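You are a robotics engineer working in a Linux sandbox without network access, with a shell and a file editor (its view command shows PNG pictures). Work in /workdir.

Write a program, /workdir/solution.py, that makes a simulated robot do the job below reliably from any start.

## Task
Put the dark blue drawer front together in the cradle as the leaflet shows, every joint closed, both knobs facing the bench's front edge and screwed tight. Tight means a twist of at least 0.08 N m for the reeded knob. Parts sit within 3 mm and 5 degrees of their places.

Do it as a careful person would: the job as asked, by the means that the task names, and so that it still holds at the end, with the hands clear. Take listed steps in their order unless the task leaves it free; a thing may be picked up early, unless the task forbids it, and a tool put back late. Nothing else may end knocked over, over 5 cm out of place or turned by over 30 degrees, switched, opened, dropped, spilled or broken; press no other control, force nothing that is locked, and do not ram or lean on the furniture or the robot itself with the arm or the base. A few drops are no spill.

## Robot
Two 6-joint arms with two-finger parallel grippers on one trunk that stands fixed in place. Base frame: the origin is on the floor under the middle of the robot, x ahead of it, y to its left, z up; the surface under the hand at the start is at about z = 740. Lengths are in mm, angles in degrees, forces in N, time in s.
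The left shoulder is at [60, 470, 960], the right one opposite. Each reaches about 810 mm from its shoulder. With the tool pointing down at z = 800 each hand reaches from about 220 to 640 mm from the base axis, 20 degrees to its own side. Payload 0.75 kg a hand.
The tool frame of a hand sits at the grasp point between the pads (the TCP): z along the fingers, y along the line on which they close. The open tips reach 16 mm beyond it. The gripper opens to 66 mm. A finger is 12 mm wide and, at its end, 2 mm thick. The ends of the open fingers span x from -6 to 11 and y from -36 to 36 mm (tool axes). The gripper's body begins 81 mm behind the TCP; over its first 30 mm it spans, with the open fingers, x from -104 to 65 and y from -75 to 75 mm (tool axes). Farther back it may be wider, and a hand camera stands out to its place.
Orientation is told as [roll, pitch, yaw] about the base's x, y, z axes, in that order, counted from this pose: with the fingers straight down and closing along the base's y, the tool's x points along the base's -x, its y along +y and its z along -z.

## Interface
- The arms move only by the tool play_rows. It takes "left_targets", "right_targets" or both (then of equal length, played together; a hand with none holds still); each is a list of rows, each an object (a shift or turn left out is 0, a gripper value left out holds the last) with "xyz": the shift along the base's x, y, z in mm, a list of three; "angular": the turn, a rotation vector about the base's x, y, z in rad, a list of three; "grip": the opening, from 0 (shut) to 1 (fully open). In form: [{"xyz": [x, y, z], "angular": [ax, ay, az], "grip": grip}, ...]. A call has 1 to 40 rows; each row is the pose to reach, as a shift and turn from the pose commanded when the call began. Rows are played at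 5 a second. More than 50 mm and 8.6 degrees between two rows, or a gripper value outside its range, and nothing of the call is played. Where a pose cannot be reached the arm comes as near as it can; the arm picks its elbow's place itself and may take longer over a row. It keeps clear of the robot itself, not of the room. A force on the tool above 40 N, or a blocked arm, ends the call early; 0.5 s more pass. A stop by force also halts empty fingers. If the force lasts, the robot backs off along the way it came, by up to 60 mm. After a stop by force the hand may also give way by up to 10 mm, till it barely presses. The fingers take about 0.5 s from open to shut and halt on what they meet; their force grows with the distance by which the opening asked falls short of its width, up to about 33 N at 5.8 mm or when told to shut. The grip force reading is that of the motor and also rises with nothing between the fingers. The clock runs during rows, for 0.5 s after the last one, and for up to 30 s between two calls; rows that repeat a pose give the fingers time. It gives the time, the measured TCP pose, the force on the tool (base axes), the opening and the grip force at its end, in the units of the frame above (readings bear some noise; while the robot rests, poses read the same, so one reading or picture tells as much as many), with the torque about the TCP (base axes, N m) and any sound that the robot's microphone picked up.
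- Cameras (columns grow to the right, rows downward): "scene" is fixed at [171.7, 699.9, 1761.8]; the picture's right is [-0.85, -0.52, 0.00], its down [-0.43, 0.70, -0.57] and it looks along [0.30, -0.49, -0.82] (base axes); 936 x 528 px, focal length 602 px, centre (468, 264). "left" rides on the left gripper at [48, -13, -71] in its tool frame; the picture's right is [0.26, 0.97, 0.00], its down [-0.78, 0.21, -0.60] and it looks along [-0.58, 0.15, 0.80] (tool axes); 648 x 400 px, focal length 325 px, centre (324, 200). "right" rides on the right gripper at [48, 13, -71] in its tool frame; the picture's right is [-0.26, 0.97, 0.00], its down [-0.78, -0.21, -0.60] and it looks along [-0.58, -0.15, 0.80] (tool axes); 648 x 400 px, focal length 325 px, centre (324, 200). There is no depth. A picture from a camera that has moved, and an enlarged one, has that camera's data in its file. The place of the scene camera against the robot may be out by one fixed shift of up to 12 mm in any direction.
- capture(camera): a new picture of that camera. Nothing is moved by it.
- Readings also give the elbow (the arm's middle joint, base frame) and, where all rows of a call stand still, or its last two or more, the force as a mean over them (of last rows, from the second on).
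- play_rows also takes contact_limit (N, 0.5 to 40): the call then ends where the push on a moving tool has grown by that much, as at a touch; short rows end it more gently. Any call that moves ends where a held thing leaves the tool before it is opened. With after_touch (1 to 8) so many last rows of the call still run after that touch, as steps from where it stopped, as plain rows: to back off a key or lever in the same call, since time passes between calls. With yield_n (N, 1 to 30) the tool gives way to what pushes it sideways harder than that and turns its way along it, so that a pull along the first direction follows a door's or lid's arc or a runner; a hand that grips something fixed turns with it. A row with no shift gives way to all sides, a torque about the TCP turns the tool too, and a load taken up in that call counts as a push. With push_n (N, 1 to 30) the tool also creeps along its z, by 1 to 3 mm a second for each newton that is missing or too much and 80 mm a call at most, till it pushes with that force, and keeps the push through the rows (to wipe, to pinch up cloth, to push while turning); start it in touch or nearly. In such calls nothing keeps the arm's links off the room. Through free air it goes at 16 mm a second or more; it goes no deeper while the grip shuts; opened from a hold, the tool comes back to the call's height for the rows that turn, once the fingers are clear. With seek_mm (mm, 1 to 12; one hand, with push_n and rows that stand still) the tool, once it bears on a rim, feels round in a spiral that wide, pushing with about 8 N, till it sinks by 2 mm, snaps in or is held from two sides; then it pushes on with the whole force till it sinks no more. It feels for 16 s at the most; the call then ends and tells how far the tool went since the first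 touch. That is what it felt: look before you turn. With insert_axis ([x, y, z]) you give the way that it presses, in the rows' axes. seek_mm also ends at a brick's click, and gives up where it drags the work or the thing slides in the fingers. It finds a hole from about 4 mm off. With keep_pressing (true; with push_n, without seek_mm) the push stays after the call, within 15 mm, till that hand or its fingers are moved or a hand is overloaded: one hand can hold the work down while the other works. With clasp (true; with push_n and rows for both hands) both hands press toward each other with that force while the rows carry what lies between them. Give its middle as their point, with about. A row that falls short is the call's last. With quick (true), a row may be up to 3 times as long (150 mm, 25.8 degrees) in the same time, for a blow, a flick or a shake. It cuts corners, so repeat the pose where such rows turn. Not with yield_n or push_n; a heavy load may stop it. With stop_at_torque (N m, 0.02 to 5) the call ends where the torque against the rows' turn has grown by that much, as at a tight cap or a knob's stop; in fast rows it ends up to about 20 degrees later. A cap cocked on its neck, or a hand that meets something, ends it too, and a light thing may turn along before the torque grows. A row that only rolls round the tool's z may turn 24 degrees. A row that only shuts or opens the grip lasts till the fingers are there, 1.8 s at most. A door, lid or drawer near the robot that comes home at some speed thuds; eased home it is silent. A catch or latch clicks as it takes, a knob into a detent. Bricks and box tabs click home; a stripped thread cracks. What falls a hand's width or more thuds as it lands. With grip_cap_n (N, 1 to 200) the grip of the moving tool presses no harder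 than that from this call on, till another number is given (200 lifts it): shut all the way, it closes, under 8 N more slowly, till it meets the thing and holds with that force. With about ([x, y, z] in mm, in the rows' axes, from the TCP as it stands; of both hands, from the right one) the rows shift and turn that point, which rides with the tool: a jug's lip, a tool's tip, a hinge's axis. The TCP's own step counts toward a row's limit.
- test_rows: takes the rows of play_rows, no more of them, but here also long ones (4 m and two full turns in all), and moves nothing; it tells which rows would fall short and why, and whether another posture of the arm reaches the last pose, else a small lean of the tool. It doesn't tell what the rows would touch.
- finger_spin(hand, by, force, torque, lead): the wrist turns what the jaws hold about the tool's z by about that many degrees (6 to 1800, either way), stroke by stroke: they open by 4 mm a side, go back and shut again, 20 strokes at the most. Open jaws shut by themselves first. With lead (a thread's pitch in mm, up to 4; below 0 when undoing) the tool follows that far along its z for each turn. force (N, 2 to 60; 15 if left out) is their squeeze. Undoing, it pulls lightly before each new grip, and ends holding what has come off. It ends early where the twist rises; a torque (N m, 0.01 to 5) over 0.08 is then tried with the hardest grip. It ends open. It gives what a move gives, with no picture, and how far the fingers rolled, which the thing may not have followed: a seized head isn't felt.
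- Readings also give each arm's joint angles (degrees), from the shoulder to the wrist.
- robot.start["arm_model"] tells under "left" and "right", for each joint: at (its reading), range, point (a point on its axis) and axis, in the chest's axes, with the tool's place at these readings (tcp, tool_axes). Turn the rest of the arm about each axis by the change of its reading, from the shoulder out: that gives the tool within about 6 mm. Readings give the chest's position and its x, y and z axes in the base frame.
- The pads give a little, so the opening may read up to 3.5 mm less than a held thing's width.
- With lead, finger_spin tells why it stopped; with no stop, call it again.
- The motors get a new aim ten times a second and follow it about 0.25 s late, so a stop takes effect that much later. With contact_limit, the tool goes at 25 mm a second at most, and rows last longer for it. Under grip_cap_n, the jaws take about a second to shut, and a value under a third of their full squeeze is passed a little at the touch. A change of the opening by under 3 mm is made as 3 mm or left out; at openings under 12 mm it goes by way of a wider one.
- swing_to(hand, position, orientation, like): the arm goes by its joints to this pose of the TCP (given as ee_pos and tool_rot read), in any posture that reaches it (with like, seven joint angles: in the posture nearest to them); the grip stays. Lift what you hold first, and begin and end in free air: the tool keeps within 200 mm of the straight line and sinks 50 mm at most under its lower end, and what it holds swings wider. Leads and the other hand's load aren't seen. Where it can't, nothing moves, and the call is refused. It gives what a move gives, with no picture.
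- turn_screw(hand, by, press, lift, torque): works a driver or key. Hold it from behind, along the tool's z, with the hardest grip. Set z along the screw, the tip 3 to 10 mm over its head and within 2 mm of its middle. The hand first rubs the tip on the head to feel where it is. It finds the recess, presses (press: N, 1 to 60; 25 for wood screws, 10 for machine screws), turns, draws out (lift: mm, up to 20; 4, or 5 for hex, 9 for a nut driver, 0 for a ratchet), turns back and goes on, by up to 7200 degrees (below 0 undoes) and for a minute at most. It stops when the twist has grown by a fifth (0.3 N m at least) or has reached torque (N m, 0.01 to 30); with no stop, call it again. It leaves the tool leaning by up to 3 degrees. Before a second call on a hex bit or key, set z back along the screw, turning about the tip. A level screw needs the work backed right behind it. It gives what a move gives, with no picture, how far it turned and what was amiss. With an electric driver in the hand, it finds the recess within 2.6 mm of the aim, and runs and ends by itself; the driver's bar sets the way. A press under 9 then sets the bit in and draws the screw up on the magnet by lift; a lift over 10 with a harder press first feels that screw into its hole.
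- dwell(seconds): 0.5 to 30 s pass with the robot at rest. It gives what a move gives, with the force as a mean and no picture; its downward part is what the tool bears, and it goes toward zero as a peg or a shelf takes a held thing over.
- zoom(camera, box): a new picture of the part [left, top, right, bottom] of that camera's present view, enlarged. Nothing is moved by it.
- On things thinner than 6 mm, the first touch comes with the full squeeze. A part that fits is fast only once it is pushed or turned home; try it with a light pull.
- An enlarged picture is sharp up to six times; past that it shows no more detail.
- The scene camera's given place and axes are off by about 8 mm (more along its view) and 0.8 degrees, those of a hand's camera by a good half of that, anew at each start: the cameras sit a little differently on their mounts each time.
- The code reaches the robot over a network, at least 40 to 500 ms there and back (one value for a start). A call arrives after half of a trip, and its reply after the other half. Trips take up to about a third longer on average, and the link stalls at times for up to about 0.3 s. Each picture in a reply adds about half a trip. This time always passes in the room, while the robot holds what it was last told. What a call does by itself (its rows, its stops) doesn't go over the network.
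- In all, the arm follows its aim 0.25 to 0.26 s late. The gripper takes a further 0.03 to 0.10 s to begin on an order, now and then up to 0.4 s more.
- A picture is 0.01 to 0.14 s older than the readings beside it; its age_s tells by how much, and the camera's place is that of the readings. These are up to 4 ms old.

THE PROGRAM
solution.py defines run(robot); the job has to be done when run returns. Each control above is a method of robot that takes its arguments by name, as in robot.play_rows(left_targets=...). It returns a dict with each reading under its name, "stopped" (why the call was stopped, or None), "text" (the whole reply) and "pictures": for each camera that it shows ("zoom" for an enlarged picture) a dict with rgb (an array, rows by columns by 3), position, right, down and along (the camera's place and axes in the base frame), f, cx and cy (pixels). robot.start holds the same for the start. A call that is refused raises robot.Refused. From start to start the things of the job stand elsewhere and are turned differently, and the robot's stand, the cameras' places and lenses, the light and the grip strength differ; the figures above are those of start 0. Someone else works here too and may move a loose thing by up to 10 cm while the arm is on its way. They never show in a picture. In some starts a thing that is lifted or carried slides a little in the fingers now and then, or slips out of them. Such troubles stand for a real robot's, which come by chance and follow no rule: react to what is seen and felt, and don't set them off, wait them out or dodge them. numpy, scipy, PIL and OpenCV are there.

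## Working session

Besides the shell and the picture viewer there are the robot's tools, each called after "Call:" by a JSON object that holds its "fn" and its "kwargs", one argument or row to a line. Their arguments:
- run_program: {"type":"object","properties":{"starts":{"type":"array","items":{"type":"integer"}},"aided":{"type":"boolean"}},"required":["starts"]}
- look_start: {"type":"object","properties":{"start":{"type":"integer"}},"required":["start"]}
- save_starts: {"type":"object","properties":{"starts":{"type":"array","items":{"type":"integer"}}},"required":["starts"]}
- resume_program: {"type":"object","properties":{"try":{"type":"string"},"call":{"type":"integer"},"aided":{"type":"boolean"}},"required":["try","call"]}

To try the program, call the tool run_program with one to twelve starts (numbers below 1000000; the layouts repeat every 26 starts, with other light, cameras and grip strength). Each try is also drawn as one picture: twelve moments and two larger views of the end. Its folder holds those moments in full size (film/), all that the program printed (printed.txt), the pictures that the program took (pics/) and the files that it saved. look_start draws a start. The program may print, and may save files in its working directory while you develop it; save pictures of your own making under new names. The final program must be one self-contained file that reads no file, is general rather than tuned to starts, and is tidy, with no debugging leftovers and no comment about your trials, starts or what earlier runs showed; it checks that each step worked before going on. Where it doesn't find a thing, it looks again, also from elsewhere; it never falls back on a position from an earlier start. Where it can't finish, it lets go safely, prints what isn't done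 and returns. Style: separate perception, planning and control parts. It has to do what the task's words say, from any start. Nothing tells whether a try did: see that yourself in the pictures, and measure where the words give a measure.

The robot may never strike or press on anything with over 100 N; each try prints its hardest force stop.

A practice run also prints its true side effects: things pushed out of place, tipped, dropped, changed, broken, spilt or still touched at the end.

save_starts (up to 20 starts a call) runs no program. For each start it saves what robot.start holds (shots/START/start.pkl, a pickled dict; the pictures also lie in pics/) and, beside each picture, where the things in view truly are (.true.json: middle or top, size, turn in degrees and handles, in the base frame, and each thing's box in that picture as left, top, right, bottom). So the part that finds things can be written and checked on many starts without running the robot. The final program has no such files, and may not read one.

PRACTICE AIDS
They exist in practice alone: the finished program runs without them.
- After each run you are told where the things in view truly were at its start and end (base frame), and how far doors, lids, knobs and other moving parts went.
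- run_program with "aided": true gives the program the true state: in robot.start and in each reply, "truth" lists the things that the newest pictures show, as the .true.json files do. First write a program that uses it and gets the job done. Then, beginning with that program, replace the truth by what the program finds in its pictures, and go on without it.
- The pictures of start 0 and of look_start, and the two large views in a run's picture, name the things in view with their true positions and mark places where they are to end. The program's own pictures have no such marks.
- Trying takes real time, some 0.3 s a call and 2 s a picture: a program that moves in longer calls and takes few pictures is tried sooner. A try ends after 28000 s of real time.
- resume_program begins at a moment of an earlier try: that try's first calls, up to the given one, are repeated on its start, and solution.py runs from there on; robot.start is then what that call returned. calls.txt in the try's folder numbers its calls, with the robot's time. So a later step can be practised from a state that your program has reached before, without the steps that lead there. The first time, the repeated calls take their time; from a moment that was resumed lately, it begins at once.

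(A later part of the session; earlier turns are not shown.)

```bash
cd /workdir && sed -n 328,378p dev/g_plan.py && cat dev/j_skills.py
```

```text
                        np.vstack([apply(poses(slot.thing), points) for slot in self.guides]),
                        np.tile([0.1, 0.1, 1, 1], len(self.guides)))

    def nudges(self, entry):
        """The shifts with which to try an entry, one after the other."""
        close = self.entries[entry]
        return [a * close + b * cross(self.way, close)
                for a, b in ((0, 0), (0, 0), (0, 0), (1.6, 0), (-1.6, 0), (0, 1.6), (0, -1.6), (3, 0), (-3, 0))]


def assembly():
    """The leaflet's steps, each a list of slots; the first slot is the cradle itself."""
    height, mortise = (RAIL_HEIGHT + UPRIGHT_HEIGHT) / 2, {TENON: EX, TENON - GROOVE: EY}
    cradle = Slot("cradle", CRADLE, None, None, {})
    rail = Slot("bottom rail", RAIL, cradle, pose(None, (PLATE + RAIL_HEIGHT / 2) * EZ), {22: EX})
    stiles = [Slot(hand + " stile", STILE, rail, pose(rot_z(np.pi * (s < 0)), (0, -s * STILE_Y, height)), mortise)
              for hand, s in SIDE.items()]
    muntin = Slot("muntin", MUNTIN, rail, pose(None, height * EZ), mortise)
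    panels = [Slot(hand + " panel", PANEL, rail, pose(None, (0, -s * PANEL_Y, height)), {129: EY, 109: EX}, [stile, muntin])
              for (hand, s), stile in zip(SIDE.items(), stiles)]
    top = Slot("top rail", RAIL, rail, shifted(HALF_TURN_X, 2 * height * EZ), mortise, stiles + [muntin])
    knobs = [Slot(hand + " knob", KNOB, panel, pose(None, -4 * EX), {STUD: EZ}, way=EX, stop=THREAD - 1)
             for hand, panel in zip(SIDE, panels)]
    return [[cradle], [rail], stiles, [muntin], panels, [top], knobs]


class Option:
    """A way to do something with one hand, and what it costs."""

    def __init__(self, cost, arm, grasp, **details):
        self.cost, self.arm, self.grasp = cost, arm, grasp
        self.__dict__.update(details)


def cheapest(options):
    return min((option for option in options if option), key=lambda option: option.cost, default=None)


def effort(arms, clear):
    """The cost of some postures and of their least clearance."""
    return max(strain(arm.q) for arm in arms) + 1.5 * np.exp(-(clear[0] - AT_WORK[0]) / 12)


class Planner:
    """Chooses hands, grasps and meeting places for one part that is to go into one slot."""

    def __init__(self, space, thing, slot=None, avoid=()):
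        self.space, self.arms = space.with_arms(*avoid).with_thing(thing), {arm.hand: arm for arm in space.arms}
        self.thing, self.slot, self.grasps, self.start = thing, slot, GRASPS[thing.family], space.things.get(thing)

    def reach(self, hand, grasp, T, slack=0.0):


# ======================================================================================
# Control: taking, passing on and fitting parts
# ======================================================================================


class Fitter(Hands):
    """The skills of the job. Each checks its outcome and raises a Setback if that is wrong."""

    PADS = np.array([(0, 0, 12), (0, 0, -12), (0, 12, 0)], float)
    KNOB_CLEAR, LIGHT_GRIP, FIRM_GRIP, STEADYING_PUSH = 39.0, 8, 14, 12.0
    SNUG_TWIST, LASTING_TWIST, TIGHT_TWIST = 0.1, 0.17, 0.27

    def find(self, cameras, thing, focus=None):
        """Measures where a thing is, from the cameras named; those but the first are enlarged to the focus."""
        self.expect([self.view(camera, focus if k else None) for k, camera in enumerate(cameras)], thing)

    def grasp_of(self, thing):
        return thing.grasp.measured(self.scene.belief.values[thing.name])

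    def close_on(self, hand, thing, grasp, cameras):
        """From the end of the grasp's way in: goes in by sight and shuts the fingers."""
        scene = self.scene
        self.find(cameras, thing)
        self.glide(hand, grasp.approach(scene.pose(thing))[1])
        self.find(cameras, thing)
        try:
            tool = grasp.approach(scene.pose(thing))[0]
            self.glide(hand, tool, stride=7)
            self.settle(hand, tool, self.PADS, 1.3, tries=3)
            self.grip(hand, 0)
            if gap(scene.tool(hand), tool)[0] > 7:
                raise Setback(f"the hand doesn't get to the {thing.family}")
            if not grasp.width - 4.2 < scene.opening[hand] < grasp.width + 2.5:
                raise Lost(thing)
        except Setback:
            self.open_and_leave(hand, grasp, scene.pose(thing))
            raise

    def open_and_leave(self, hand, grasp, T):
        self.grip(hand, grasp.opening)
        tools = grasp.approach(T)
        start = self.scene.tool(hand)
        self.glide(hand, *(shifted(start, tool[:3, 3] - tools[0][:3, 3]) for tool in tools[1:]), stride=8)

    def pick(self, thing, option):
        hand, grasp = option.arm.hand, option.grasp
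        self.travel(option.arm, grasp.opening)
        self.close_on(hand, thing, grasp, [hand])
        self.scene.hold(hand, thing, grasp.squared or grasp)
        self.sync()
        self.glide(hand, shifted(self.scene.tool(hand), 45 * EZ), stride=9)
        self.find([hand], thing)

    def pass_on(self, thing, meeting):
        """Hands a part to the other hand."""
        scene, giver, taker, grasp = self.scene, thing.holder, other(thing.holder), meeting.grasp
        self.travel(meeting.arm)
        self.find([giver], thing)
        self.travel(self.arm(taker).reaching(grasp.approach(scene.pose(thing))[2], 6 * DEG), grasp.opening)
        self.close_on(taker, thing, grasp, [taker, giver])
        given, T = self.grasp_of(thing), scene.pose(thing)
        scene.hold(taker, thing, grasp)
        self.open_and_leave(giver, given, T)
        self.find([taker, giver], thing)

    def lay_down(self, thing, option):
        scene, hand = self.scene, thing.holder
        self.travel(self.arm(hand).reaching(shifted(option.pose @ option.grasp.tool, 45 * EZ), 6 * DEG))
        for height in (8, 0):
            scene.track([self.view(hand)], [thing])
            self.glide(hand, shifted(option.pose @ self.grasp_of(thing).tool, (height - 1) * EZ), stride=8, free=height > 0)
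        self.ease(hand)
        grasp = self.grasp_of(thing)
        scene.let_go(thing)
        self.open_and_leave(hand, grasp, scene.pose(thing))
        self.find([hand], thing)

    # Fitting a part into its slot

    def aim(self, slot, thing, lift, nudge=0.0, roll=0.0):
        """The tool's pose with the held part so far from home, shifted by the nudge and turned round the way in."""
        T = slot.socket(self.scene.pose) @ shifted(slot.raised(lift), nudge) @ pose(rot_x(roll))
        return T @ self.grasp_of(thing).tool

    def offsets(self, slot, thing, nudge=0.0):
        """How far the part's leading points are from home: along the way in, and aside from it; and its turn."""
        T, points = inverse(slot.socket(self.scene.pose)) @ self.scene.pose(thing), slot.leading_points()
        ways = apply(T, points) - apply(slot.offset, points) - nudge
        lifts = -ways @ slot.way
        return lifts, np.linalg.norm(ways + lifts[:, None] * slot.way, axis=1), gap(T, slot.offset)[1]

    def joint_points(self, slot, lift):
        """Points that show the part's leading end and what it goes into."""
        base = self.scene.pose(slot.base.thing)
        return np.vstack([apply(base @ slot.raised(lift + more), slot.leading_points()) for more in (0, 10)])

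    def watch(self, hand, slot, grasp, anew=False):
        """Puts the free hand's camera where it sees the joint, or sees it from a new side; returns the cameras to use."""
        arm, base, points = self.arm(hand), self.scene.pose(slot.base.thing), self.joint_points(slot, slot.depth + 6)
        tools = [base @ slot.raised(lift) @ grasp.tool for lift in (0, slot.depth / 2, slot.depth)]
        tools += grasp.approach(base @ slot.offset)[1:]
        tools += [base @ slot.offset @ pose(rot_x(roll)) @ grasp.tool for roll in slot.rolls]
        avoid = [there for tool in tools if (there := arm.reaching(tool, np.pi))]
        if anew:
            across = 1.6 * unit(points.mean(0) - self.scene.belief.pose(self.scene.camera(other(hand)))[:3, 3])
        elif len(slot.guides) == 3:
            across = EX
        else:
            across = unit(points.mean(0) - (tools[2] @ self.scene.belief.values[hand + " camera"])[:3, 3])
        goal = self.viewpoint(other(hand), points, avoid, across=across)
        if not goal:
            self.park(other(hand))
            return [hand, "scene"]
        self.travel(goal, FULL_OPENING)
        return [hand, other(hand)]

    def line_up(self, slot, thing, entry, nudge, cameras):
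        """Brings the part's leading end, by sight, just short of an entry."""
        for attempt in range(6):
            points = apply(self.scene.belief.values[thing.name], slot.leading_points())
            self.settle(thing.holder, self.aim(slot, thing, entry + 3.5, nudge), points, 0.7, slot.way)
            self.find(cameras, thing, self.joint_points(slot, entry))
            lifts, aside, angle = self.offsets(slot, thing, nudge)
            if aside.max() < 0.9 + 0.2 * attempt and angle < (1.5 + 0.3 * attempt) * DEG and lifts.max() < entry + 7:
                return

    def push(self, slot, thing, lift, nudge, force):
        """Moves the part on to so far from home, and presses there with a force."""
        way = self.scene.pose(slot.base.thing)[:3, :3] @ slot.way
        self.press(thing.holder, self.aim(slot, thing, lift, nudge), force * way)
        return self.offsets(slot, thing)[0]

    def step_in(self, slot, thing, entry, nudge):
        """Takes the part gently a little past an entry."""
        if self.push(slot, thing, entry - 4.5, nudge, 0).max() > entry - 2.5:
            self.push(slot, thing, entry - 4.5, nudge, 3)

    def push_home(self, slot, thing, force):
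        """Pushes the part to its stop, harder where it sticks, and presses it there with a force."""
        lift, extra = self.offsets(slot, thing)[0].mean(), 0
        while extra < 15:
            target = max(lift - 16, slot.stop)
            before, lift = lift, self.push(slot, thing, target, 0, extra + force * (target == 0)).mean()
            if lift < slot.stop + 2:
                break
            extra += 5 * (before - lift < 2)

    def draw_back(self, slot, thing, lift):
        """Draws a held part straight back till it is so far from home."""
        way = self.scene.pose(slot.base.thing)[:3, :3] @ slot.way * (self.offsets(slot, thing)[0].min() - lift)
        self.glide(thing.holder, shifted(self.scene.tool(thing.holder), way), stride=8)

    def look_round(self, slot, thing, entry, cameras):
        """Puts less trust in what is known, and looks at a joint from where the cameras are and from a new side."""
        self.scene.relax(0.3)
        self.find(cameras, thing, self.joint_points(slot, entry))
        cameras[:] = self.watch(thing.holder, slot, self.grasp_of(thing), anew=True)
        self.find(cameras, thing, self.joint_points(slot, entry))

    def enter(self, slot, thing, cameras):
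        """Takes a held part as far into its slot as it goes without being turned, and looks after each step."""
        tries, pushes, entry = dict.fromkeys(slot.entries, 0), 0, slot.depth
        while True:
            self.scene.sway()
            self.find(cameras, thing, self.joint_points(slot, entry))
            lift = self.offsets(slot, thing)[0].max()
            entry = max((entry for entry in slot.entries if lift > entry - 1.8), default=0)
            if pushes and lift < slot.stop + 2 + 0.6 * pushes:
                return
            if pushes == 3 or entry and tries[entry] == len(slot.nudges(entry)):
                raise Setback(f"the {slot.title} won't go in")
            if entry:
                if tries[entry] == 2:
                    self.look_round(slot, thing, entry, cameras)
                nudge = slot.nudges(entry)[tries[entry]]
                tries[entry] += 1
                self.line_up(slot, thing, entry, nudge, cameras)
                self.step_in(slot, thing, entry, nudge)
            else:
                pushes += 1
                self.push_home(slot, thing, 5 * pushes)

    def set_upright(self, hand, tool):
        """Stands the front upright by its top rail. Leant back first, its foot slides up to the front cheeks."""
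        pivot = self.scene.pose(self.scene.cradle) @ pose(None, CHEEKS * EZ)
        self.press(hand, pivot @ pose(rot_y(3.5 * DEG)) @ inverse(pivot) @ tool, np.array([3, 0, -4]))
        self.settle(hand, shifted(tool, (0.5, 0, -1.5)), self.PADS, 0.9, EZ)

    def stand_up(self, slot, thing, cameras):
        """Brings a rail that is home and still held, and the front with it, to where it belongs in the cradle."""
        scene, hand = self.scene, thing.holder
        self.ease(hand)
        for attempt in range(3):
            home = slot.nominal(scene.pose(scene.cradle))
            ahead = -apply(inverse(home), scene.pose(thing)[:3, 3])[0]
            if abs(ahead) < 1 + 0.4 * attempt:
                break
            if slot.guides and ahead > 0 and not attempt:
                self.set_upright(hand, home @ self.grasp_of(thing).tool)
            else:
                self.settle(hand, home @ self.grasp_of(thing).tool, self.PADS, 0.6, EZ)
            scene.sway()
            self.find(cameras, thing)

    def fit(self, slot, thing, cameras):
        """Brings a part that is held before or in its slot home, and lets go of it."""
        scene, hand = self.scene, thing.holder
        try:
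            self.enter(slot, thing, cameras)
            if slot.kind is KNOB:
                self.glide(hand, *(self.aim(slot, thing, slot.stop, roll=roll) for roll in slot.rolls), stride=25, free=False)
            elif slot.kind is RAIL:
                self.stand_up(slot, thing, cameras)
        except Setback:
            if self.grips(hand):
                self.draw_back(slot, thing, slot.depth + 14)
                raise
            if self.offsets(slot, thing)[0].mean() > min(slot.entries) - 4:
                raise
        grasp, T = self.grasp_of(thing), scene.pose(thing)
        scene.seat(thing, slot.base.thing, inverse(scene.pose(slot.base.thing)) @ slot.socket(scene.pose) @ slot.raised(slot.stop))
        slot.thing = thing
        self.ease(hand)
        self.open_and_leave(hand, grasp, T)
        scene.sway()
        self.find(cameras, thing)
        if slot.kind is not KNOB:
            self.check_home(slot)

    def check_home(self, slot):
        lifts, aside, angle = self.offsets(slot, slot.thing)
        if lifts.mean() > 2.5 or lifts.max() > 4 or aside.max() > 4 or angle > 4 * DEG:
            raise Setback(f"the {slot.title} isn't home")
        self.scene.belief.observe(slot.thing.frame, slot.base.thing.frame, slot.offset, spread((0.3, 1.5, 0.7), (2.5, 0.6, 0.5)))
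        slot.fast = True

    def insert(self, slot, thing, put):
        """Takes a held part to its slot and puts it in."""
        hand = thing.holder
        self.scene.turn(thing, inverse(put.turn))
        self.travel(put.arm)
        self.find([hand], thing)
        self.glide(hand, self.aim(slot, thing, slot.depth + 12))
        self.fit(slot, thing, self.watch(hand, slot, self.grasp_of(thing)))

    def reseat(self, slot):
        """Takes hold of a part that doesn't sit right in its slot, and brings it home."""
        thing = slot.thing
        option = Planner(self.space(), thing, slot).regrasp()
        if not option:
            raise Setback(f"the {slot.title} is out of reach")
        hand = option.arm.hand
        self.travel(option.arm, option.grasp.opening)
        cameras = self.watch(hand, slot, option.grasp)
        self.close_on(hand, thing, option.grasp, cameras)
        self.scene.hold(hand, thing, option.grasp)
        slot.thing = None
        self.sync()
        self.fit(slot, thing, cameras)

    # Screwing a knob tight

    def centre_on(self, hand, slot):
        """Measures a knob on its stud and puts the open fingers round it; returns how far it is from home."""
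        scene, knob = self.scene, slot.thing
        self.grip(hand, self.KNOB_CLEAR)
        scene.sway()
        scene.belief.loosen(knob.name, spread((0, 0.7, 0.7), (1, 0.3, 0.3)))
        self.find([hand], knob)
        axes = axes_from(scene.pose(slot.base.thing)[:3, 0], scene.tool(hand)[:3, 1])
        self.settle(hand, pose(axes, apply(scene.pose(knob), -KNOB_GRIP * EX)), self.PADS, 0.9)
        return self.offsets(slot, knob)[0].mean()

    def twist(self, hand, moves, squeeze):
        torque = self.arms.twist(hand, moves, squeeze)
        self.sync()
        return torque

    def run_down(self, hand, start, end, strokes):
        """Turns a knob by some light strokes while the hand stays centred; returns their number, and if it got stiff."""
        centre = self.scene.tool(hand)[:3, 3]
        for count in range(1, strokes + 1):
            torque = self.twist(hand, [(self.KNOB_CLEAR, start), (0, end)], self.LIGHT_GRIP)
            stiff = torque > self.SNUG_TWIST or self.scene.opening[hand] < 20
            if stiff or np.linalg.norm(self.scene.tool(hand)[:3, 3] - centre) > 2.5:
                break
        return count, stiff

    def feel_home(self, hand, start, end):
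        """Turns a knob by one stroke in short pieces; True as soon as it gets stiff."""
        self.twist(hand, [(self.KNOB_CLEAR, start), (0, start)], self.FIRM_GRIP)
        for angle in np.linspace(start, end, int(abs(end - start) / (22 * DEG)) + 2)[1:]:
            before = self.scene.tool(hand)[:3, 3]
            torque = self.twist(hand, [(0, angle)], self.FIRM_GRIP)
            jump = np.linalg.norm(self.scene.tool(hand)[:3, 3] - before)
            if torque > self.SNUG_TWIST + 0.02 or jump > 1.8 or self.scene.opening[hand] < KNOB_WIDTH - 4:
                return True
        return False

    def pull_tight(self, hand, start):
        """Turns a knob on by small steps with the hardest grip; True once it bears a twist that shows it tight."""
        torques = []
        self.twist(hand, [(self.KNOB_CLEAR, start)], HARDEST_GRIP)
        for angle in np.arange(1, 10) * 1.1 * DEG:
            torques.append(self.twist(hand, [(0, start + SIDE[hand] * angle)], HARDEST_GRIP))
            if self.scene.opening[hand] < KNOB_WIDTH - 6 or len(torques) > 3 and max(torques[-2:]) < self.SNUG_TWIST:
                return False
            if len(torques) > 1 and torques[-2] > self.SNUG_TWIST and torques[-1] > self.TIGHT_TWIST:
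                return True
        return np.mean(torques[-5:]) > self.LASTING_TWIST

    def screw(self, hand, slot):
        """Screws the knob that the hand is at down its stud and tight."""
        strokes, stiff, lift = 0, False, self.centre_on(hand, slot)
        start, end = self.space().stroke(self.arm(hand))
        lead = PITCH * max(abs(end - start) / (2 * np.pi), 0.1)
        while strokes * lead < 3 * THREAD:
            if lift < 2.5 and (stiff or lift < 0.7) and self.pull_tight(hand, start):
                slot.fast = True
                return
            if lift > THREAD - 0.3:
                self.grip(hand, 0)
                self.glide(hand, self.scene.tool(hand) @ pose(None, (lift - THREAD + 2) * EZ), free=False)
            free = min(int((lift - 1.5) / lead), 5)
            count, stiff = self.run_down(hand, start, end, free) if free > 0 else (1, self.feel_home(hand, start, end))
            strokes, lift = strokes + count, self.centre_on(hand, slot)
        raise Setback(f"the {slot.title} doesn't get tight")

    def steady(self, option, rail, cameras):
        """Takes hold of the top rail, stands the front upright and holds it down."""
        scene, hand = self.scene, option.arm.hand
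        self.travel(option.arm, option.grasp.opening)
        scene.sway()
        self.close_on(hand, rail.thing, option.grasp, cameras)
        self.steadying = hand
        target = tool = rail.nominal(scene.pose(scene.cradle)) @ option.grasp.tool
        self.settle(hand, tool, self.PADS, 0.8, EZ)
        for _ in range(3):
            self.press(hand, target, -self.STEADYING_PUSH * EZ)
            miss = (scene.tool(hand) - tool)[:3, 3] * (1, 1, 0)
            if np.linalg.norm(miss) < 1.2:
                break
            target = shifted(target, -miss)
        scene.sway()

    def release(self, option, rail):
        """Takes the steadying hand off the top rail, and leaves the front upright."""
        hand, home = option.arm.hand, rail.nominal(self.scene.pose(self.scene.cradle))
        self.steadying = None
        try:
            self.ease(hand)
            self.set_upright(hand, home @ option.grasp.tool)
        finally:
            self.open_and_leave(hand, option.grasp, home)
        self.scene.sway()

    def tighten(self, slot, rail):
        """Screws a knob tight that sits on its stud, while the other hand steadies the front if it can."""
        scene, knob = self.scene, slot.thing
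        turner, holder = screwing(self.space(), slot, rail.thing, scene.pose(scene.cradle))
        if not turner:
            raise Setback(f"the {slot.title} is out of reach")
        hand = turner.arm.hand
        self.travel(turner.arm, self.KNOB_CLEAR)
        try:
            if holder:
                self.steady(holder, rail, [other(hand), hand])
                if np.abs(self.arm(hand).q - turner.arm.q).max() > 5 * DEG:
                    self.travel(turner.arm, self.KNOB_CLEAR)
            self.find([hand], knob)
            self.glide(hand, turner.grasp.approach(scene.pose(slot.base.thing) @ slot.raised(THREAD))[1])
            try:
                self.screw(hand, slot)
            finally:
                T = scene.pose(knob)
                self.open_and_leave(hand, turner.grasp.measured(inverse(scene.tool(hand)) @ T), T)
        finally:
            if self.steadying:
                self.release(holder, rail)
```

```bash
cd /workdir && cat dev/k_job.py dev/z_run.py dev/y_debug.py
```

```text
# ======================================================================================
# Control: the job
# ======================================================================================


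class Job(Fitter):
    """Follows the leaflet's steps."""

    PIECES_OF_WORK, SETBACKS, CORRECTIONS = 70, 16, 5

    def __init__(self, robot):
        super().__init__(robot)
        self.steps = assembly()
        self.slots, self.top = [slot for step in self.steps[1:] for slot in step], self.steps[-2][0]
        self.failures, self.corrections, self.stale, self.faults, self.moved = 0, 0, False, [], set()
        for hand in SIDE:
            self.scene.place_camera(hand, self.scene.view(hand, robot.start["pictures"][hand]))

    def take_stock(self):
        """Finds every thing's place, and which way round it lies."""
        if self.stale or self.scene.missing():
            self.stale = False
            self.survey()
        self.identify()

    def strike_out(self):
        """Opens the slots again whose parts are gone from them."""
        self.steps[0][0].thing = self.scene.cradle
        for slot in self.slots:
            if slot.thing not in self.scene.things:
                slot.thing, slot.fast = None, False

    def move_aside(self, thing, slot=None):
        """Lays a held part down where it can be taken for a slot, or else where it is out of the way."""
        space, cradle = self.space(), self.scene.pose(self.scene.cradle)
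        if not slot:
            space = built(space, [slot for slot in self.slots if slot.kind is not KNOB], cradle)
        option = Planner(space, thing, slot).resting_place(thing.holder, self.grasp_of(thing), self.is_bare)
        if not option:
            raise Setback(f"there is no room to lay the {thing.family} down")
        self.moved.add(thing)
        self.lay_down(thing, option)

    def clear_away(self, things):
        """Moves the first of some loose parts that can be taken out of the way; False if none can."""
        for thing in things:
            option = Planner(self.space(), thing).best_pick()
            if option:
                self.pick(thing, option)
                self.move_aside(thing)
                return True
        return False

    def fill(self, slots):
        """Fills one of some slots, unless a part first has to be moved away that they would shut in."""
        scene, space, kind = self.scene, self.space(), slots[0].kind
        trapped = [thing for thing in scene.loose()
                   if thing not in self.moved and shut_in(space, thing, slots, scene.pose(scene.cradle))]
        parts = [thing for thing in trapped if thing.kind is kind][:1]
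        stuck = [thing for thing in trapped if thing not in parts]
        if self.clear_away(stuck):
            return
        parts = parts or [thing for thing in scene.loose() if thing.kind is kind]
        options = [Option(option.cost, option.arm, option.grasp, slot=slot, thing=thing)
                   for slot, thing in itertools.product(slots, parts)
                   if (option := Planner(space, thing, slot).best_pick())]
        choice = cheapest(options)
        if stuck or not choice:
            if self.clear_away(part for thing in stuck or parts for part in obstacles(space, thing)):
                return
        if not choice:
            raise Setback(f"no part for the {slots[0].title} can be taken")
        self.pick(choice.thing, choice)
        self.deliver(choice.thing, sorted(slots, key=lambda slot: slot is not choice.slot))

    def deliver(self, thing, slots):
        """Puts a held part into one of some slots, if need be by the other hand, or else lays it down."""
        slots = [slot for slot in slots if slot.kind is thing.kind and not slot.thing]
        for _ in range(2):
            planners = [Planner(self.space(), thing, slot) for slot in slots]
            for planner in planners:
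                put = planner.put(thing.holder, self.grasp_of(thing), 4 * DEG)
                if put:
                    return self.insert(planner.slot, thing, put)
            meeting = next(filter(None, (planner.handover(thing.holder, self.grasp_of(thing)) for planner in planners)), None)
            if not meeting:
                break
            self.pass_on(thing, meeting)
        self.move_aside(thing, *slots[:1])

    def next_slots(self):
        """The slots of the first step that aren't done."""
        return next(filter(None, ([slot for slot in step if not slot.fast] for step in self.steps[1:])), [])

    def inspect(self):
        """Looks at the whole front from both ends; returns the slots whose joints gape or whose parts are out of place."""
        scene, slots = self.scene, [slot for slot in self.slots if slot.thing]
        cradle = scene.pose(scene.cradle)
        for hand, s in SIDE.items():
            points = apply(cradle, list(itertools.product([-12], (-60 * s, -180 * s), (35, 120, 200))))
            goal = self.viewpoint(hand, points, facing=unit((-1, -1.2 * s, 0.7)), nearest=220)
            self.travel(goal, FULL_OPENING) if goal else self.park(hand)
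        scene.sway()
        for slot in slots:
            scene.belief.loosen(slot.thing.name, spread(0.4, 0.6))
        self.expect([self.view(hand) for hand in SIDE], self.top.thing)
        cradle, faults = scene.pose(scene.cradle), []
        for slot in slots:
            distance, angle = gap(scene.pose(slot.thing), slot.nominal(cradle))
            gaping = slot.kind is RAIL and self.offsets(slot, slot.thing)[0].max() > 2
            if gaping or angle > 4 * DEG or distance > (6 if self.next_slots() else 3 if slot.kind is RAIL else 4):
                faults.append(slot)
        return faults

    def advance(self):
        """Does the next piece of work; returns whether there is none left."""
        self.strike_out()
        for hand in SIDE:
            if self.scene.held(hand):
                self.deliver(self.scene.held(hand), self.next_slots() if self.failures < 3 else [])
                return False
        slots = self.next_slots()
        slack = next((slot for slot in slots if slot.thing), None)
        if self.stale or self.scene.missing() or self.scene.identify():
            self.take_stock()
        elif self.faults is None and self.top.fast:
            self.faults = self.inspect()
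            if self.faults and self.corrections < self.CORRECTIONS:
                self.corrections += 1
                self.top.fast, self.faults = False, None
        elif slack and slack.kind is KNOB:
            self.faults = None
            self.tighten(slack, self.top)
        elif slack:
            self.reseat(slack)
        elif slots:
            self.fill(slots)
        else:
            return True
        return False

    def recover(self, trouble):
        """Forgets what has turned out to be wrong; after two failures in a row, all is looked over again."""
        print(f"Setback: {trouble}")
        self.failures += 1
        self.stale = self.failures > 1
        for hand in filter(self.scene.held, SIDE):
            self.grip(hand, 0)
            if not self.grips(hand):
                self.scene.remove(self.scene.held(hand))
        if isinstance(trouble, Lost) and trouble.thing in self.scene.loose():
            self.scene.remove(trouble.thing)
        self.sync()

    def attempt(self, work):
        """Does some work and returns its result, or None after a setback."""
        try:
            return work()
        except (Setback, self.robot.Refused, np.linalg.LinAlgError) as trouble:
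            self.recover(trouble)
            return None

    def carry_out(self):
        setbacks = 0
        for _ in range(self.PIECES_OF_WORK):
            finished = self.attempt(self.advance)
            if finished is None:
                setbacks += 1
            else:
                self.failures = 0
            if finished or setbacks == self.SETBACKS:
                break
        for thing in filter(None, map(self.scene.held, SIDE)):
            self.attempt(lambda: self.move_aside(thing))
        for hand in 2 * list(SIDE):
            self.attempt(lambda: self.park(hand))

    def report(self):
        undone = [slot.title for slot in self.slots if not slot.fast or slot in (self.faults or [])]
        if undone:
            return "Not done: " + ", ".join(undone)
        return "The drawer front is done." if self.faults is not None else "Not done: the last check"


def run(robot):
    job = Job(robot)
    job.carry_out()
    print(job.report())
def run(robot):
    import traceback
    robot,job=restore(robot)
    try:
        job=upgrade(job or Job(robot)); job.SETBACKS=7; job.PIECES_OF_WORK=36
        job.carry_out(); say("END",job.report()); print(job.report())
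    except Exception:
        say("CRASH",traceback.format_exc()[-900:]); print(traceback.format_exc().strip().split("\n")[-1]); checkpoint(job)


# ---- development only ----
import glob, io, pickle, re, sys, time
np.set_printoptions(precision=1, suppress=True, linewidth=220)
G = globals()
def _registry():
    R = {}
    for k, v in G.items():
        if isinstance(v, type) and v.__module__ == G["__name__"]: R["c:" + k] = v
        elif isinstance(v, Kind): R["k:" + k] = v; R["s:" + k] = v.shape
        elif isinstance(v, Shape): R["h:" + k] = v
    for k, v in FINGERS.items(): R[f"f:{k}"] = v
    R["robot"] = G.get("ROBOT_NOW", R)
    return R
def dumps(obj):
    ids = {id(v): k for k, v in _registry().items()}
    f = io.BytesIO(); p = pickle.Pickler(f); p.persistent_id = lambda o: ids.get(id(o)); p.dump(obj); return f.getvalue()
def loads(b):
    R = _registry(); u = pickle.Unpickler(io.BytesIO(b)); u.persistent_load = R.__getitem__; return u.load()
class Counting:
    def __init__(self, robot):
        self._r, self.start, self.Refused, self.n, self.last = robot, robot.start, robot.Refused, 0, robot.start; self.time = robot.start['time']
    def __getattr__(self, name):
        def call(**kw):
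            self.n += 1; self.last = r = getattr(self._r, name)(**kw); self.time = r.get('time', self.time)
            if "truth" in r:
                tt = r["truth"]; TRUTH["raw"] = tt
                if name in ("capture", "zoom"): TRUTH["now"] = (TRUTH.get("now", []) if TRUTH.get("n") == self.n - 1 else []) + [x for x in tt if "centre" in x]; TRUTH["n"] = self.n
            if r.get("stopped") or name in ("finger_spin",) or re.search("sound|hear|crack|click|thud", r["text"]): say("  !", name, r.get("stopped"), "|", " ".join(l for l in r["text"].split("\n") if not re.match(r"(left|right|time|chest)", l))[:420])
            return r
        return call
def say(*a):
    r = G.get("ROBOT_NOW")
    if not r: return print(*a)
    with open("log.txt", "a") as f: print("[%d %.0f]" % (r.n, r.time), *a, file=f)
def overlay(rgb, E, gam=0.7):
    im = np.ascontiguousarray((255 * (rgb / 255.) ** gam).astype(np.uint8))
    for e in E:
        t = e.misfit(np.zeros_like(e.pixels), np.full(len(e.pixels), 1.5))[1] if hasattr(e, "offsets") else np.ones(len(e.pixels))
        for u, n, tt, f in zip(e.pixels, e.normal, t, e.firm):
            c = ((0, 255, 0) if f else (0, 220, 255)) if tt > 0.2 else (255, 0, 0)
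            tn = np.array([n[1], -n[0]]) * 2
            cv2.line(im, tuple((16 * (u - tn)).astype(int).tolist()), tuple((16 * (u + tn)).astype(int).tolist()), c, 1, cv2.LINE_AA, 4)
    return im
def wrap(cls, name):
    def deco(f):
        old = getattr(cls, name); setattr(cls, name, lambda *a, **k: f(old, *a, **k))
    return deco
@wrap(Scene, "view")
def _(old, self, camera, raw, *a, **k):
    v = old(self, camera, raw, *a, **k); v.picture.rgb = raw["rgb"]; v.picture.info = {k: x for k, x in raw.items() if k != "rgb"}
    v.picture.call = G["ROBOT_NOW"].n if "ROBOT_NOW" in G else 0
    return v
def draw(scene, views):
    ims = []
    for v in views:
        f = Fit(scene.belief, [v.with_bodies(scene.bodies())], [t.frame for t in scene.things]); f._sample()
        for e in f.edges: e.search(4, 9)
        im = overlay(v.picture.rgb, f.edges); ims.append(cv2.resize(im, None, fx=400 / im.shape[0], fy=400 / im.shape[0], interpolation=cv2.INTER_AREA))
    return np.hstack(ims)
def stash(tag, scene, views, extra=None):
    keep = [(v.picture.rgb, v.picture.channels) for v in views]
    for v in views: v.picture.rgb = v.picture.channels = None
    open(f"{tag}.pkl", "wb").write(dumps((scene, views, extra)))
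    for v, k in zip(views, keep): v.picture.rgb, v.picture.channels = k
def describe(scene):
    return " ".join("%s%s" % (t.kind.name[:2] + t.name.split()[1], scene.pose(t)[:3, 3].round().astype(int)) for t in scene.things)
SUP = []
@wrap(Scene, "fit")
def _(old, self, views, things, *a):
    f = old(self, views, things, *a); c = sum(f.counts.values(), np.zeros(2)); SUP.append("%d/%d" % tuple(c)); return f
TRUTH = {}
def errs(scene, watched):
    tr = TRUTH.get("now")
    if not tr: return ""
    def err(t):
        c = apply(scene.pose(t), (t.kind.probes.min(0) + t.kind.probes.max(0)) / 2)
        m = min(tr, key=lambda x: np.linalg.norm(np.array(x["centre"]) - c)); return c - m["centre"]
    ref = [t for t in scene.things if t.placed and t.kind is RAIL][:1]
    return "ERR " + " ".join(str(err(t) - (err(ref[0]) if ref and t is not ref[0] else 0)) for t in watched)
@wrap(Scene, "track")
def _(old, self, views, watched):
    if "ROBOT_NOW" not in G: return old(self, views, watched)
    n = G["ROBOT_NOW"].n; stash(f"look{n:04d}", self, views, watched); before = {t: self.pose(t) for t in self.things}; held = {t: self.belief.values[t.name] for t in watched}
    SUP.clear(); r = old(self, views, watched)
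    cv2.imwrite(f"look{n:04d}.jpg", draw(self, views)[..., ::-1])
    gone = [t.name for t in before if t not in self.things]
    say("    look", " ".join("%s d%.1f/%.1f" % (t.name, gap(held[t], self.belief.values[t.name])[0], gap(held[t], self.belief.values[t.name])[1] / DEG) for t in watched), " ".join(SUP), "LOST" * bool(r), "GONE %s" % gone if gone else "", errs(self, watched))
    return r
@wrap(Scene, "survey")
def _(old, self, views):
    if "ROBOT_NOW" not in G: return old(self, views)
    n = G["ROBOT_NOW"].n; stash(f"survey{n:04d}", self, views); t0 = time.process_time()
    r = old(self, views); say("survey tied", len(r), "of", len(views), describe(self), self.missing(), "%.0fs" % (time.process_time() - t0))
    return r
def checkpoint(job):
    r = G["ROBOT_NOW"]
    if "time" not in r.last: r.dwell(seconds=0.5)
    say("checkpoint"); open("state%04d_t%.2f.pkl" % (r.n, r.last["time"]), "wb").write(dumps(job))
def restore(robot):
    """The job as it was saved at the moment that this run resumes."""
    G["ROBOT_NOW"] = r = Counting(robot)
    if robot.start["time"] > 0:
        start = os.getcwd().split("start")[-1].split("_")[0]
        f = sorted(glob.glob("/workdir/runs/*start%s*/state*_t%.2f.pkl" % (start, robot.start["time"])))[-1]
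        r.n = int(f.split("state")[-1][:4]); print("resumed", f)
        return r, loads(open(f, "rb").read())
    return r, None
def gd(g): return 'w%d at%s z%s x%s'%(g.width,g.tool[:3,3].round(),g.tool[:3,2].round(1),g.tool[:3,0].round(1))
@wrap(Fitter,"pick")
def _(old,self,thing,o):
    say("PICK",thing.name,o.arm.hand,gd(o.grasp),"cost %.1f"%o.cost,"q",(o.arm.q/DEG).round(),getattr(o,'slot',None) and o.slot.title); old(self,thing,o); say("  held",gd(self.grasp_of(thing)),"width",self.scene.opening[o.arm.hand])
@wrap(Fitter,"pass_on")
def _(old,self,thing,o):
    say("PASS",thing.name,gd(o.grasp),"cost %.1f"%o.cost,o.pose[:3,3]); old(self,thing,o); say("  held",gd(self.grasp_of(thing)),"width",self.scene.opening[thing.holder])
@wrap(Fitter,"lay_down")
def _(old,self,thing,o):
    say("LAY",thing.name,o.pose[:3,3],"cost %.1f"%o.cost); old(self,thing,o)
@wrap(Fitter,"insert")
def _(old,self,slot,thing,o):
    say("INSERT",slot.title,thing.holder,"cost %.1f"%o.cost,"q",(o.arm.q/DEG).round()); return old(self,slot,thing,o)
@wrap(Fitter,"offsets")
def _(old,self,slot,thing,*a):
    r=old(self,slot,thing,*a); K=slot.socket(self.scene.pose); T=inverse(K)@self.scene.pose(thing); B=inverse(self.scene.pose(self.scene.cradle))@K
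    say("    lift %.1f..%.1f aside %.1f"%(r[0].min(),r[0].max(),r[1].max()),(T[:3,3]-slot.offset[:3,3]),"rot",rotation_vector(T[:3,:3]@slot.offset[:3,:3].T)/DEG,"lean %.1f"%(np.arcsin(B[0,2])/DEG),"F",np.array(self.arms.reply[thing.holder+"_ft_force"]).round() if thing.holder else ""); return r
@wrap(Fitter,"step_in")
def _(old,self,slot,thing,entry,nudge):
    say("  STEP",slot.title,entry,nudge); return old(self,slot,thing,entry,nudge)
@wrap(Fitter,"push_home")
def _(old,self,slot,thing,force):
    say("  PUSH",slot.title,force); return old(self,slot,thing,force)
@wrap(Fitter,"twist")
def _(old,self,hand,moves,sq):
    r=old(self,hand,moves,sq); say("  twist",[(o,round(a/DEG)) for o,a in moves],sq,"%.2f"%r,self.scene.opening[hand],self.arms.reply[hand+"_ee_pos"]); return r
@wrap(Fitter,"pull_tight")
def _(old,self,*a):
    r=old(self,*a); say("TIGHT",r); return r
@wrap(Fitter,"reseat")
def _(old,self,slot):
    say("RESEAT",slot.title); return old(self,slot)
@wrap(Fitter,"tighten")
def _(old,self,slot,rail):
    say("TIGHTEN",slot.title); return old(self,slot,rail)
@wrap(Fitter,"steady")
def _(old,self,o,rail,cams):
    say("STEADY",o.arm.hand,gd(o.grasp),"cost %.1f"%o.cost); old(self,o,rail,cams); S=self.scene; h=o.arm.hand
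    say("  steady miss",(S.tool(h)-rail.nominal(S.pose(S.cradle))@o.grasp.tool)[:3,3],"F",self.arms.reply[h+"_ft_force"])
@wrap(Job,"inspect")
def _(old,self):
    r=old(self); c=self.scene.pose(self.scene.cradle)
    say("INSPECT",[s.title for s in r]," ".join(str((inverse(c)@self.scene.pose(s.thing))[:3,3]-s.nominal(np.eye(4))[:3,3]) for s in self.slots if s.thing))
    say("  TRUE",sorted({(x["name"].split()[-1][:2],*map(int,x["centre"])) for x in TRUTH.get("now",[]) if x["name"]!="leaflet"})); return r
@wrap(Job,"advance")
def _(old,self):
    if self.scene.things: checkpoint(self)
    return old(self)
@wrap(Job,"recover")
def _(old,self,trouble):
    import traceback
    say("SETBACK",repr(trouble)[:110],[f.name for f in traceback.extract_tb(trouble.__traceback__) if f.name not in ("<lambda>","_")][2:]); return old(self,trouble)
@wrap(Fitter,"centre_on")
def _(old,self,hand,slot):
    r=old(self,hand,slot); S=self.scene; say("  knob lift %.1f at"%r,apply(inverse(slot.nominal(S.pose(S.cradle))),S.pose(slot.thing)[:3,3]),"true",sorted({(x["name"].split()[-1][:2],*map(int,x["centre"])) for x in TRUTH.get("now",[]) if x["name"].split()[-1] in ("panel","knob","rail")}),"F other",self.arms.reply[other(hand)+"_ft_force"]); return r
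@wrap(Hands,"settle")
def _(old,self,hand,tool,points,tol,*a,**k):
    ms=[]; g=self.glide
    def gl(h,t): ms.append((self.scene.tool(hand)-tool)[:3,3]); g(h,t)
    self.glide=gl
    try: old(self,hand,tool,points,tol,*a,**k)
    finally: del self.glide
    if len(ms)>2: say("    settle",*ms,(self.scene.tool(hand)-tool)[:3,3],"F",np.array(self.arms.reply[hand+"_ft_force"]).round())
def upgrade(job):
    """Brings a job that was saved by older code up to date."""
    if not hasattr(job,"top"):
        new=assembly()
        for a,b in zip(sum(job.steps,[]),sum(new,[])): b.thing,b.fast=a.thing,getattr(a,"fast",bool(a.thing))
        job.steps=new; job.slots=[s for st in new[1:] for s in st]; job.top=new[-2][0]; job.faults=[]; job.moved=set(); job.steadying=None
        for t in job.scene.things:
            if t.grasp: t.grasp.planned=True
    for k,v in dict(failures=0,corrections=0,stale=False).items(): job.__dict__.setdefault(k,v)
    return job
```

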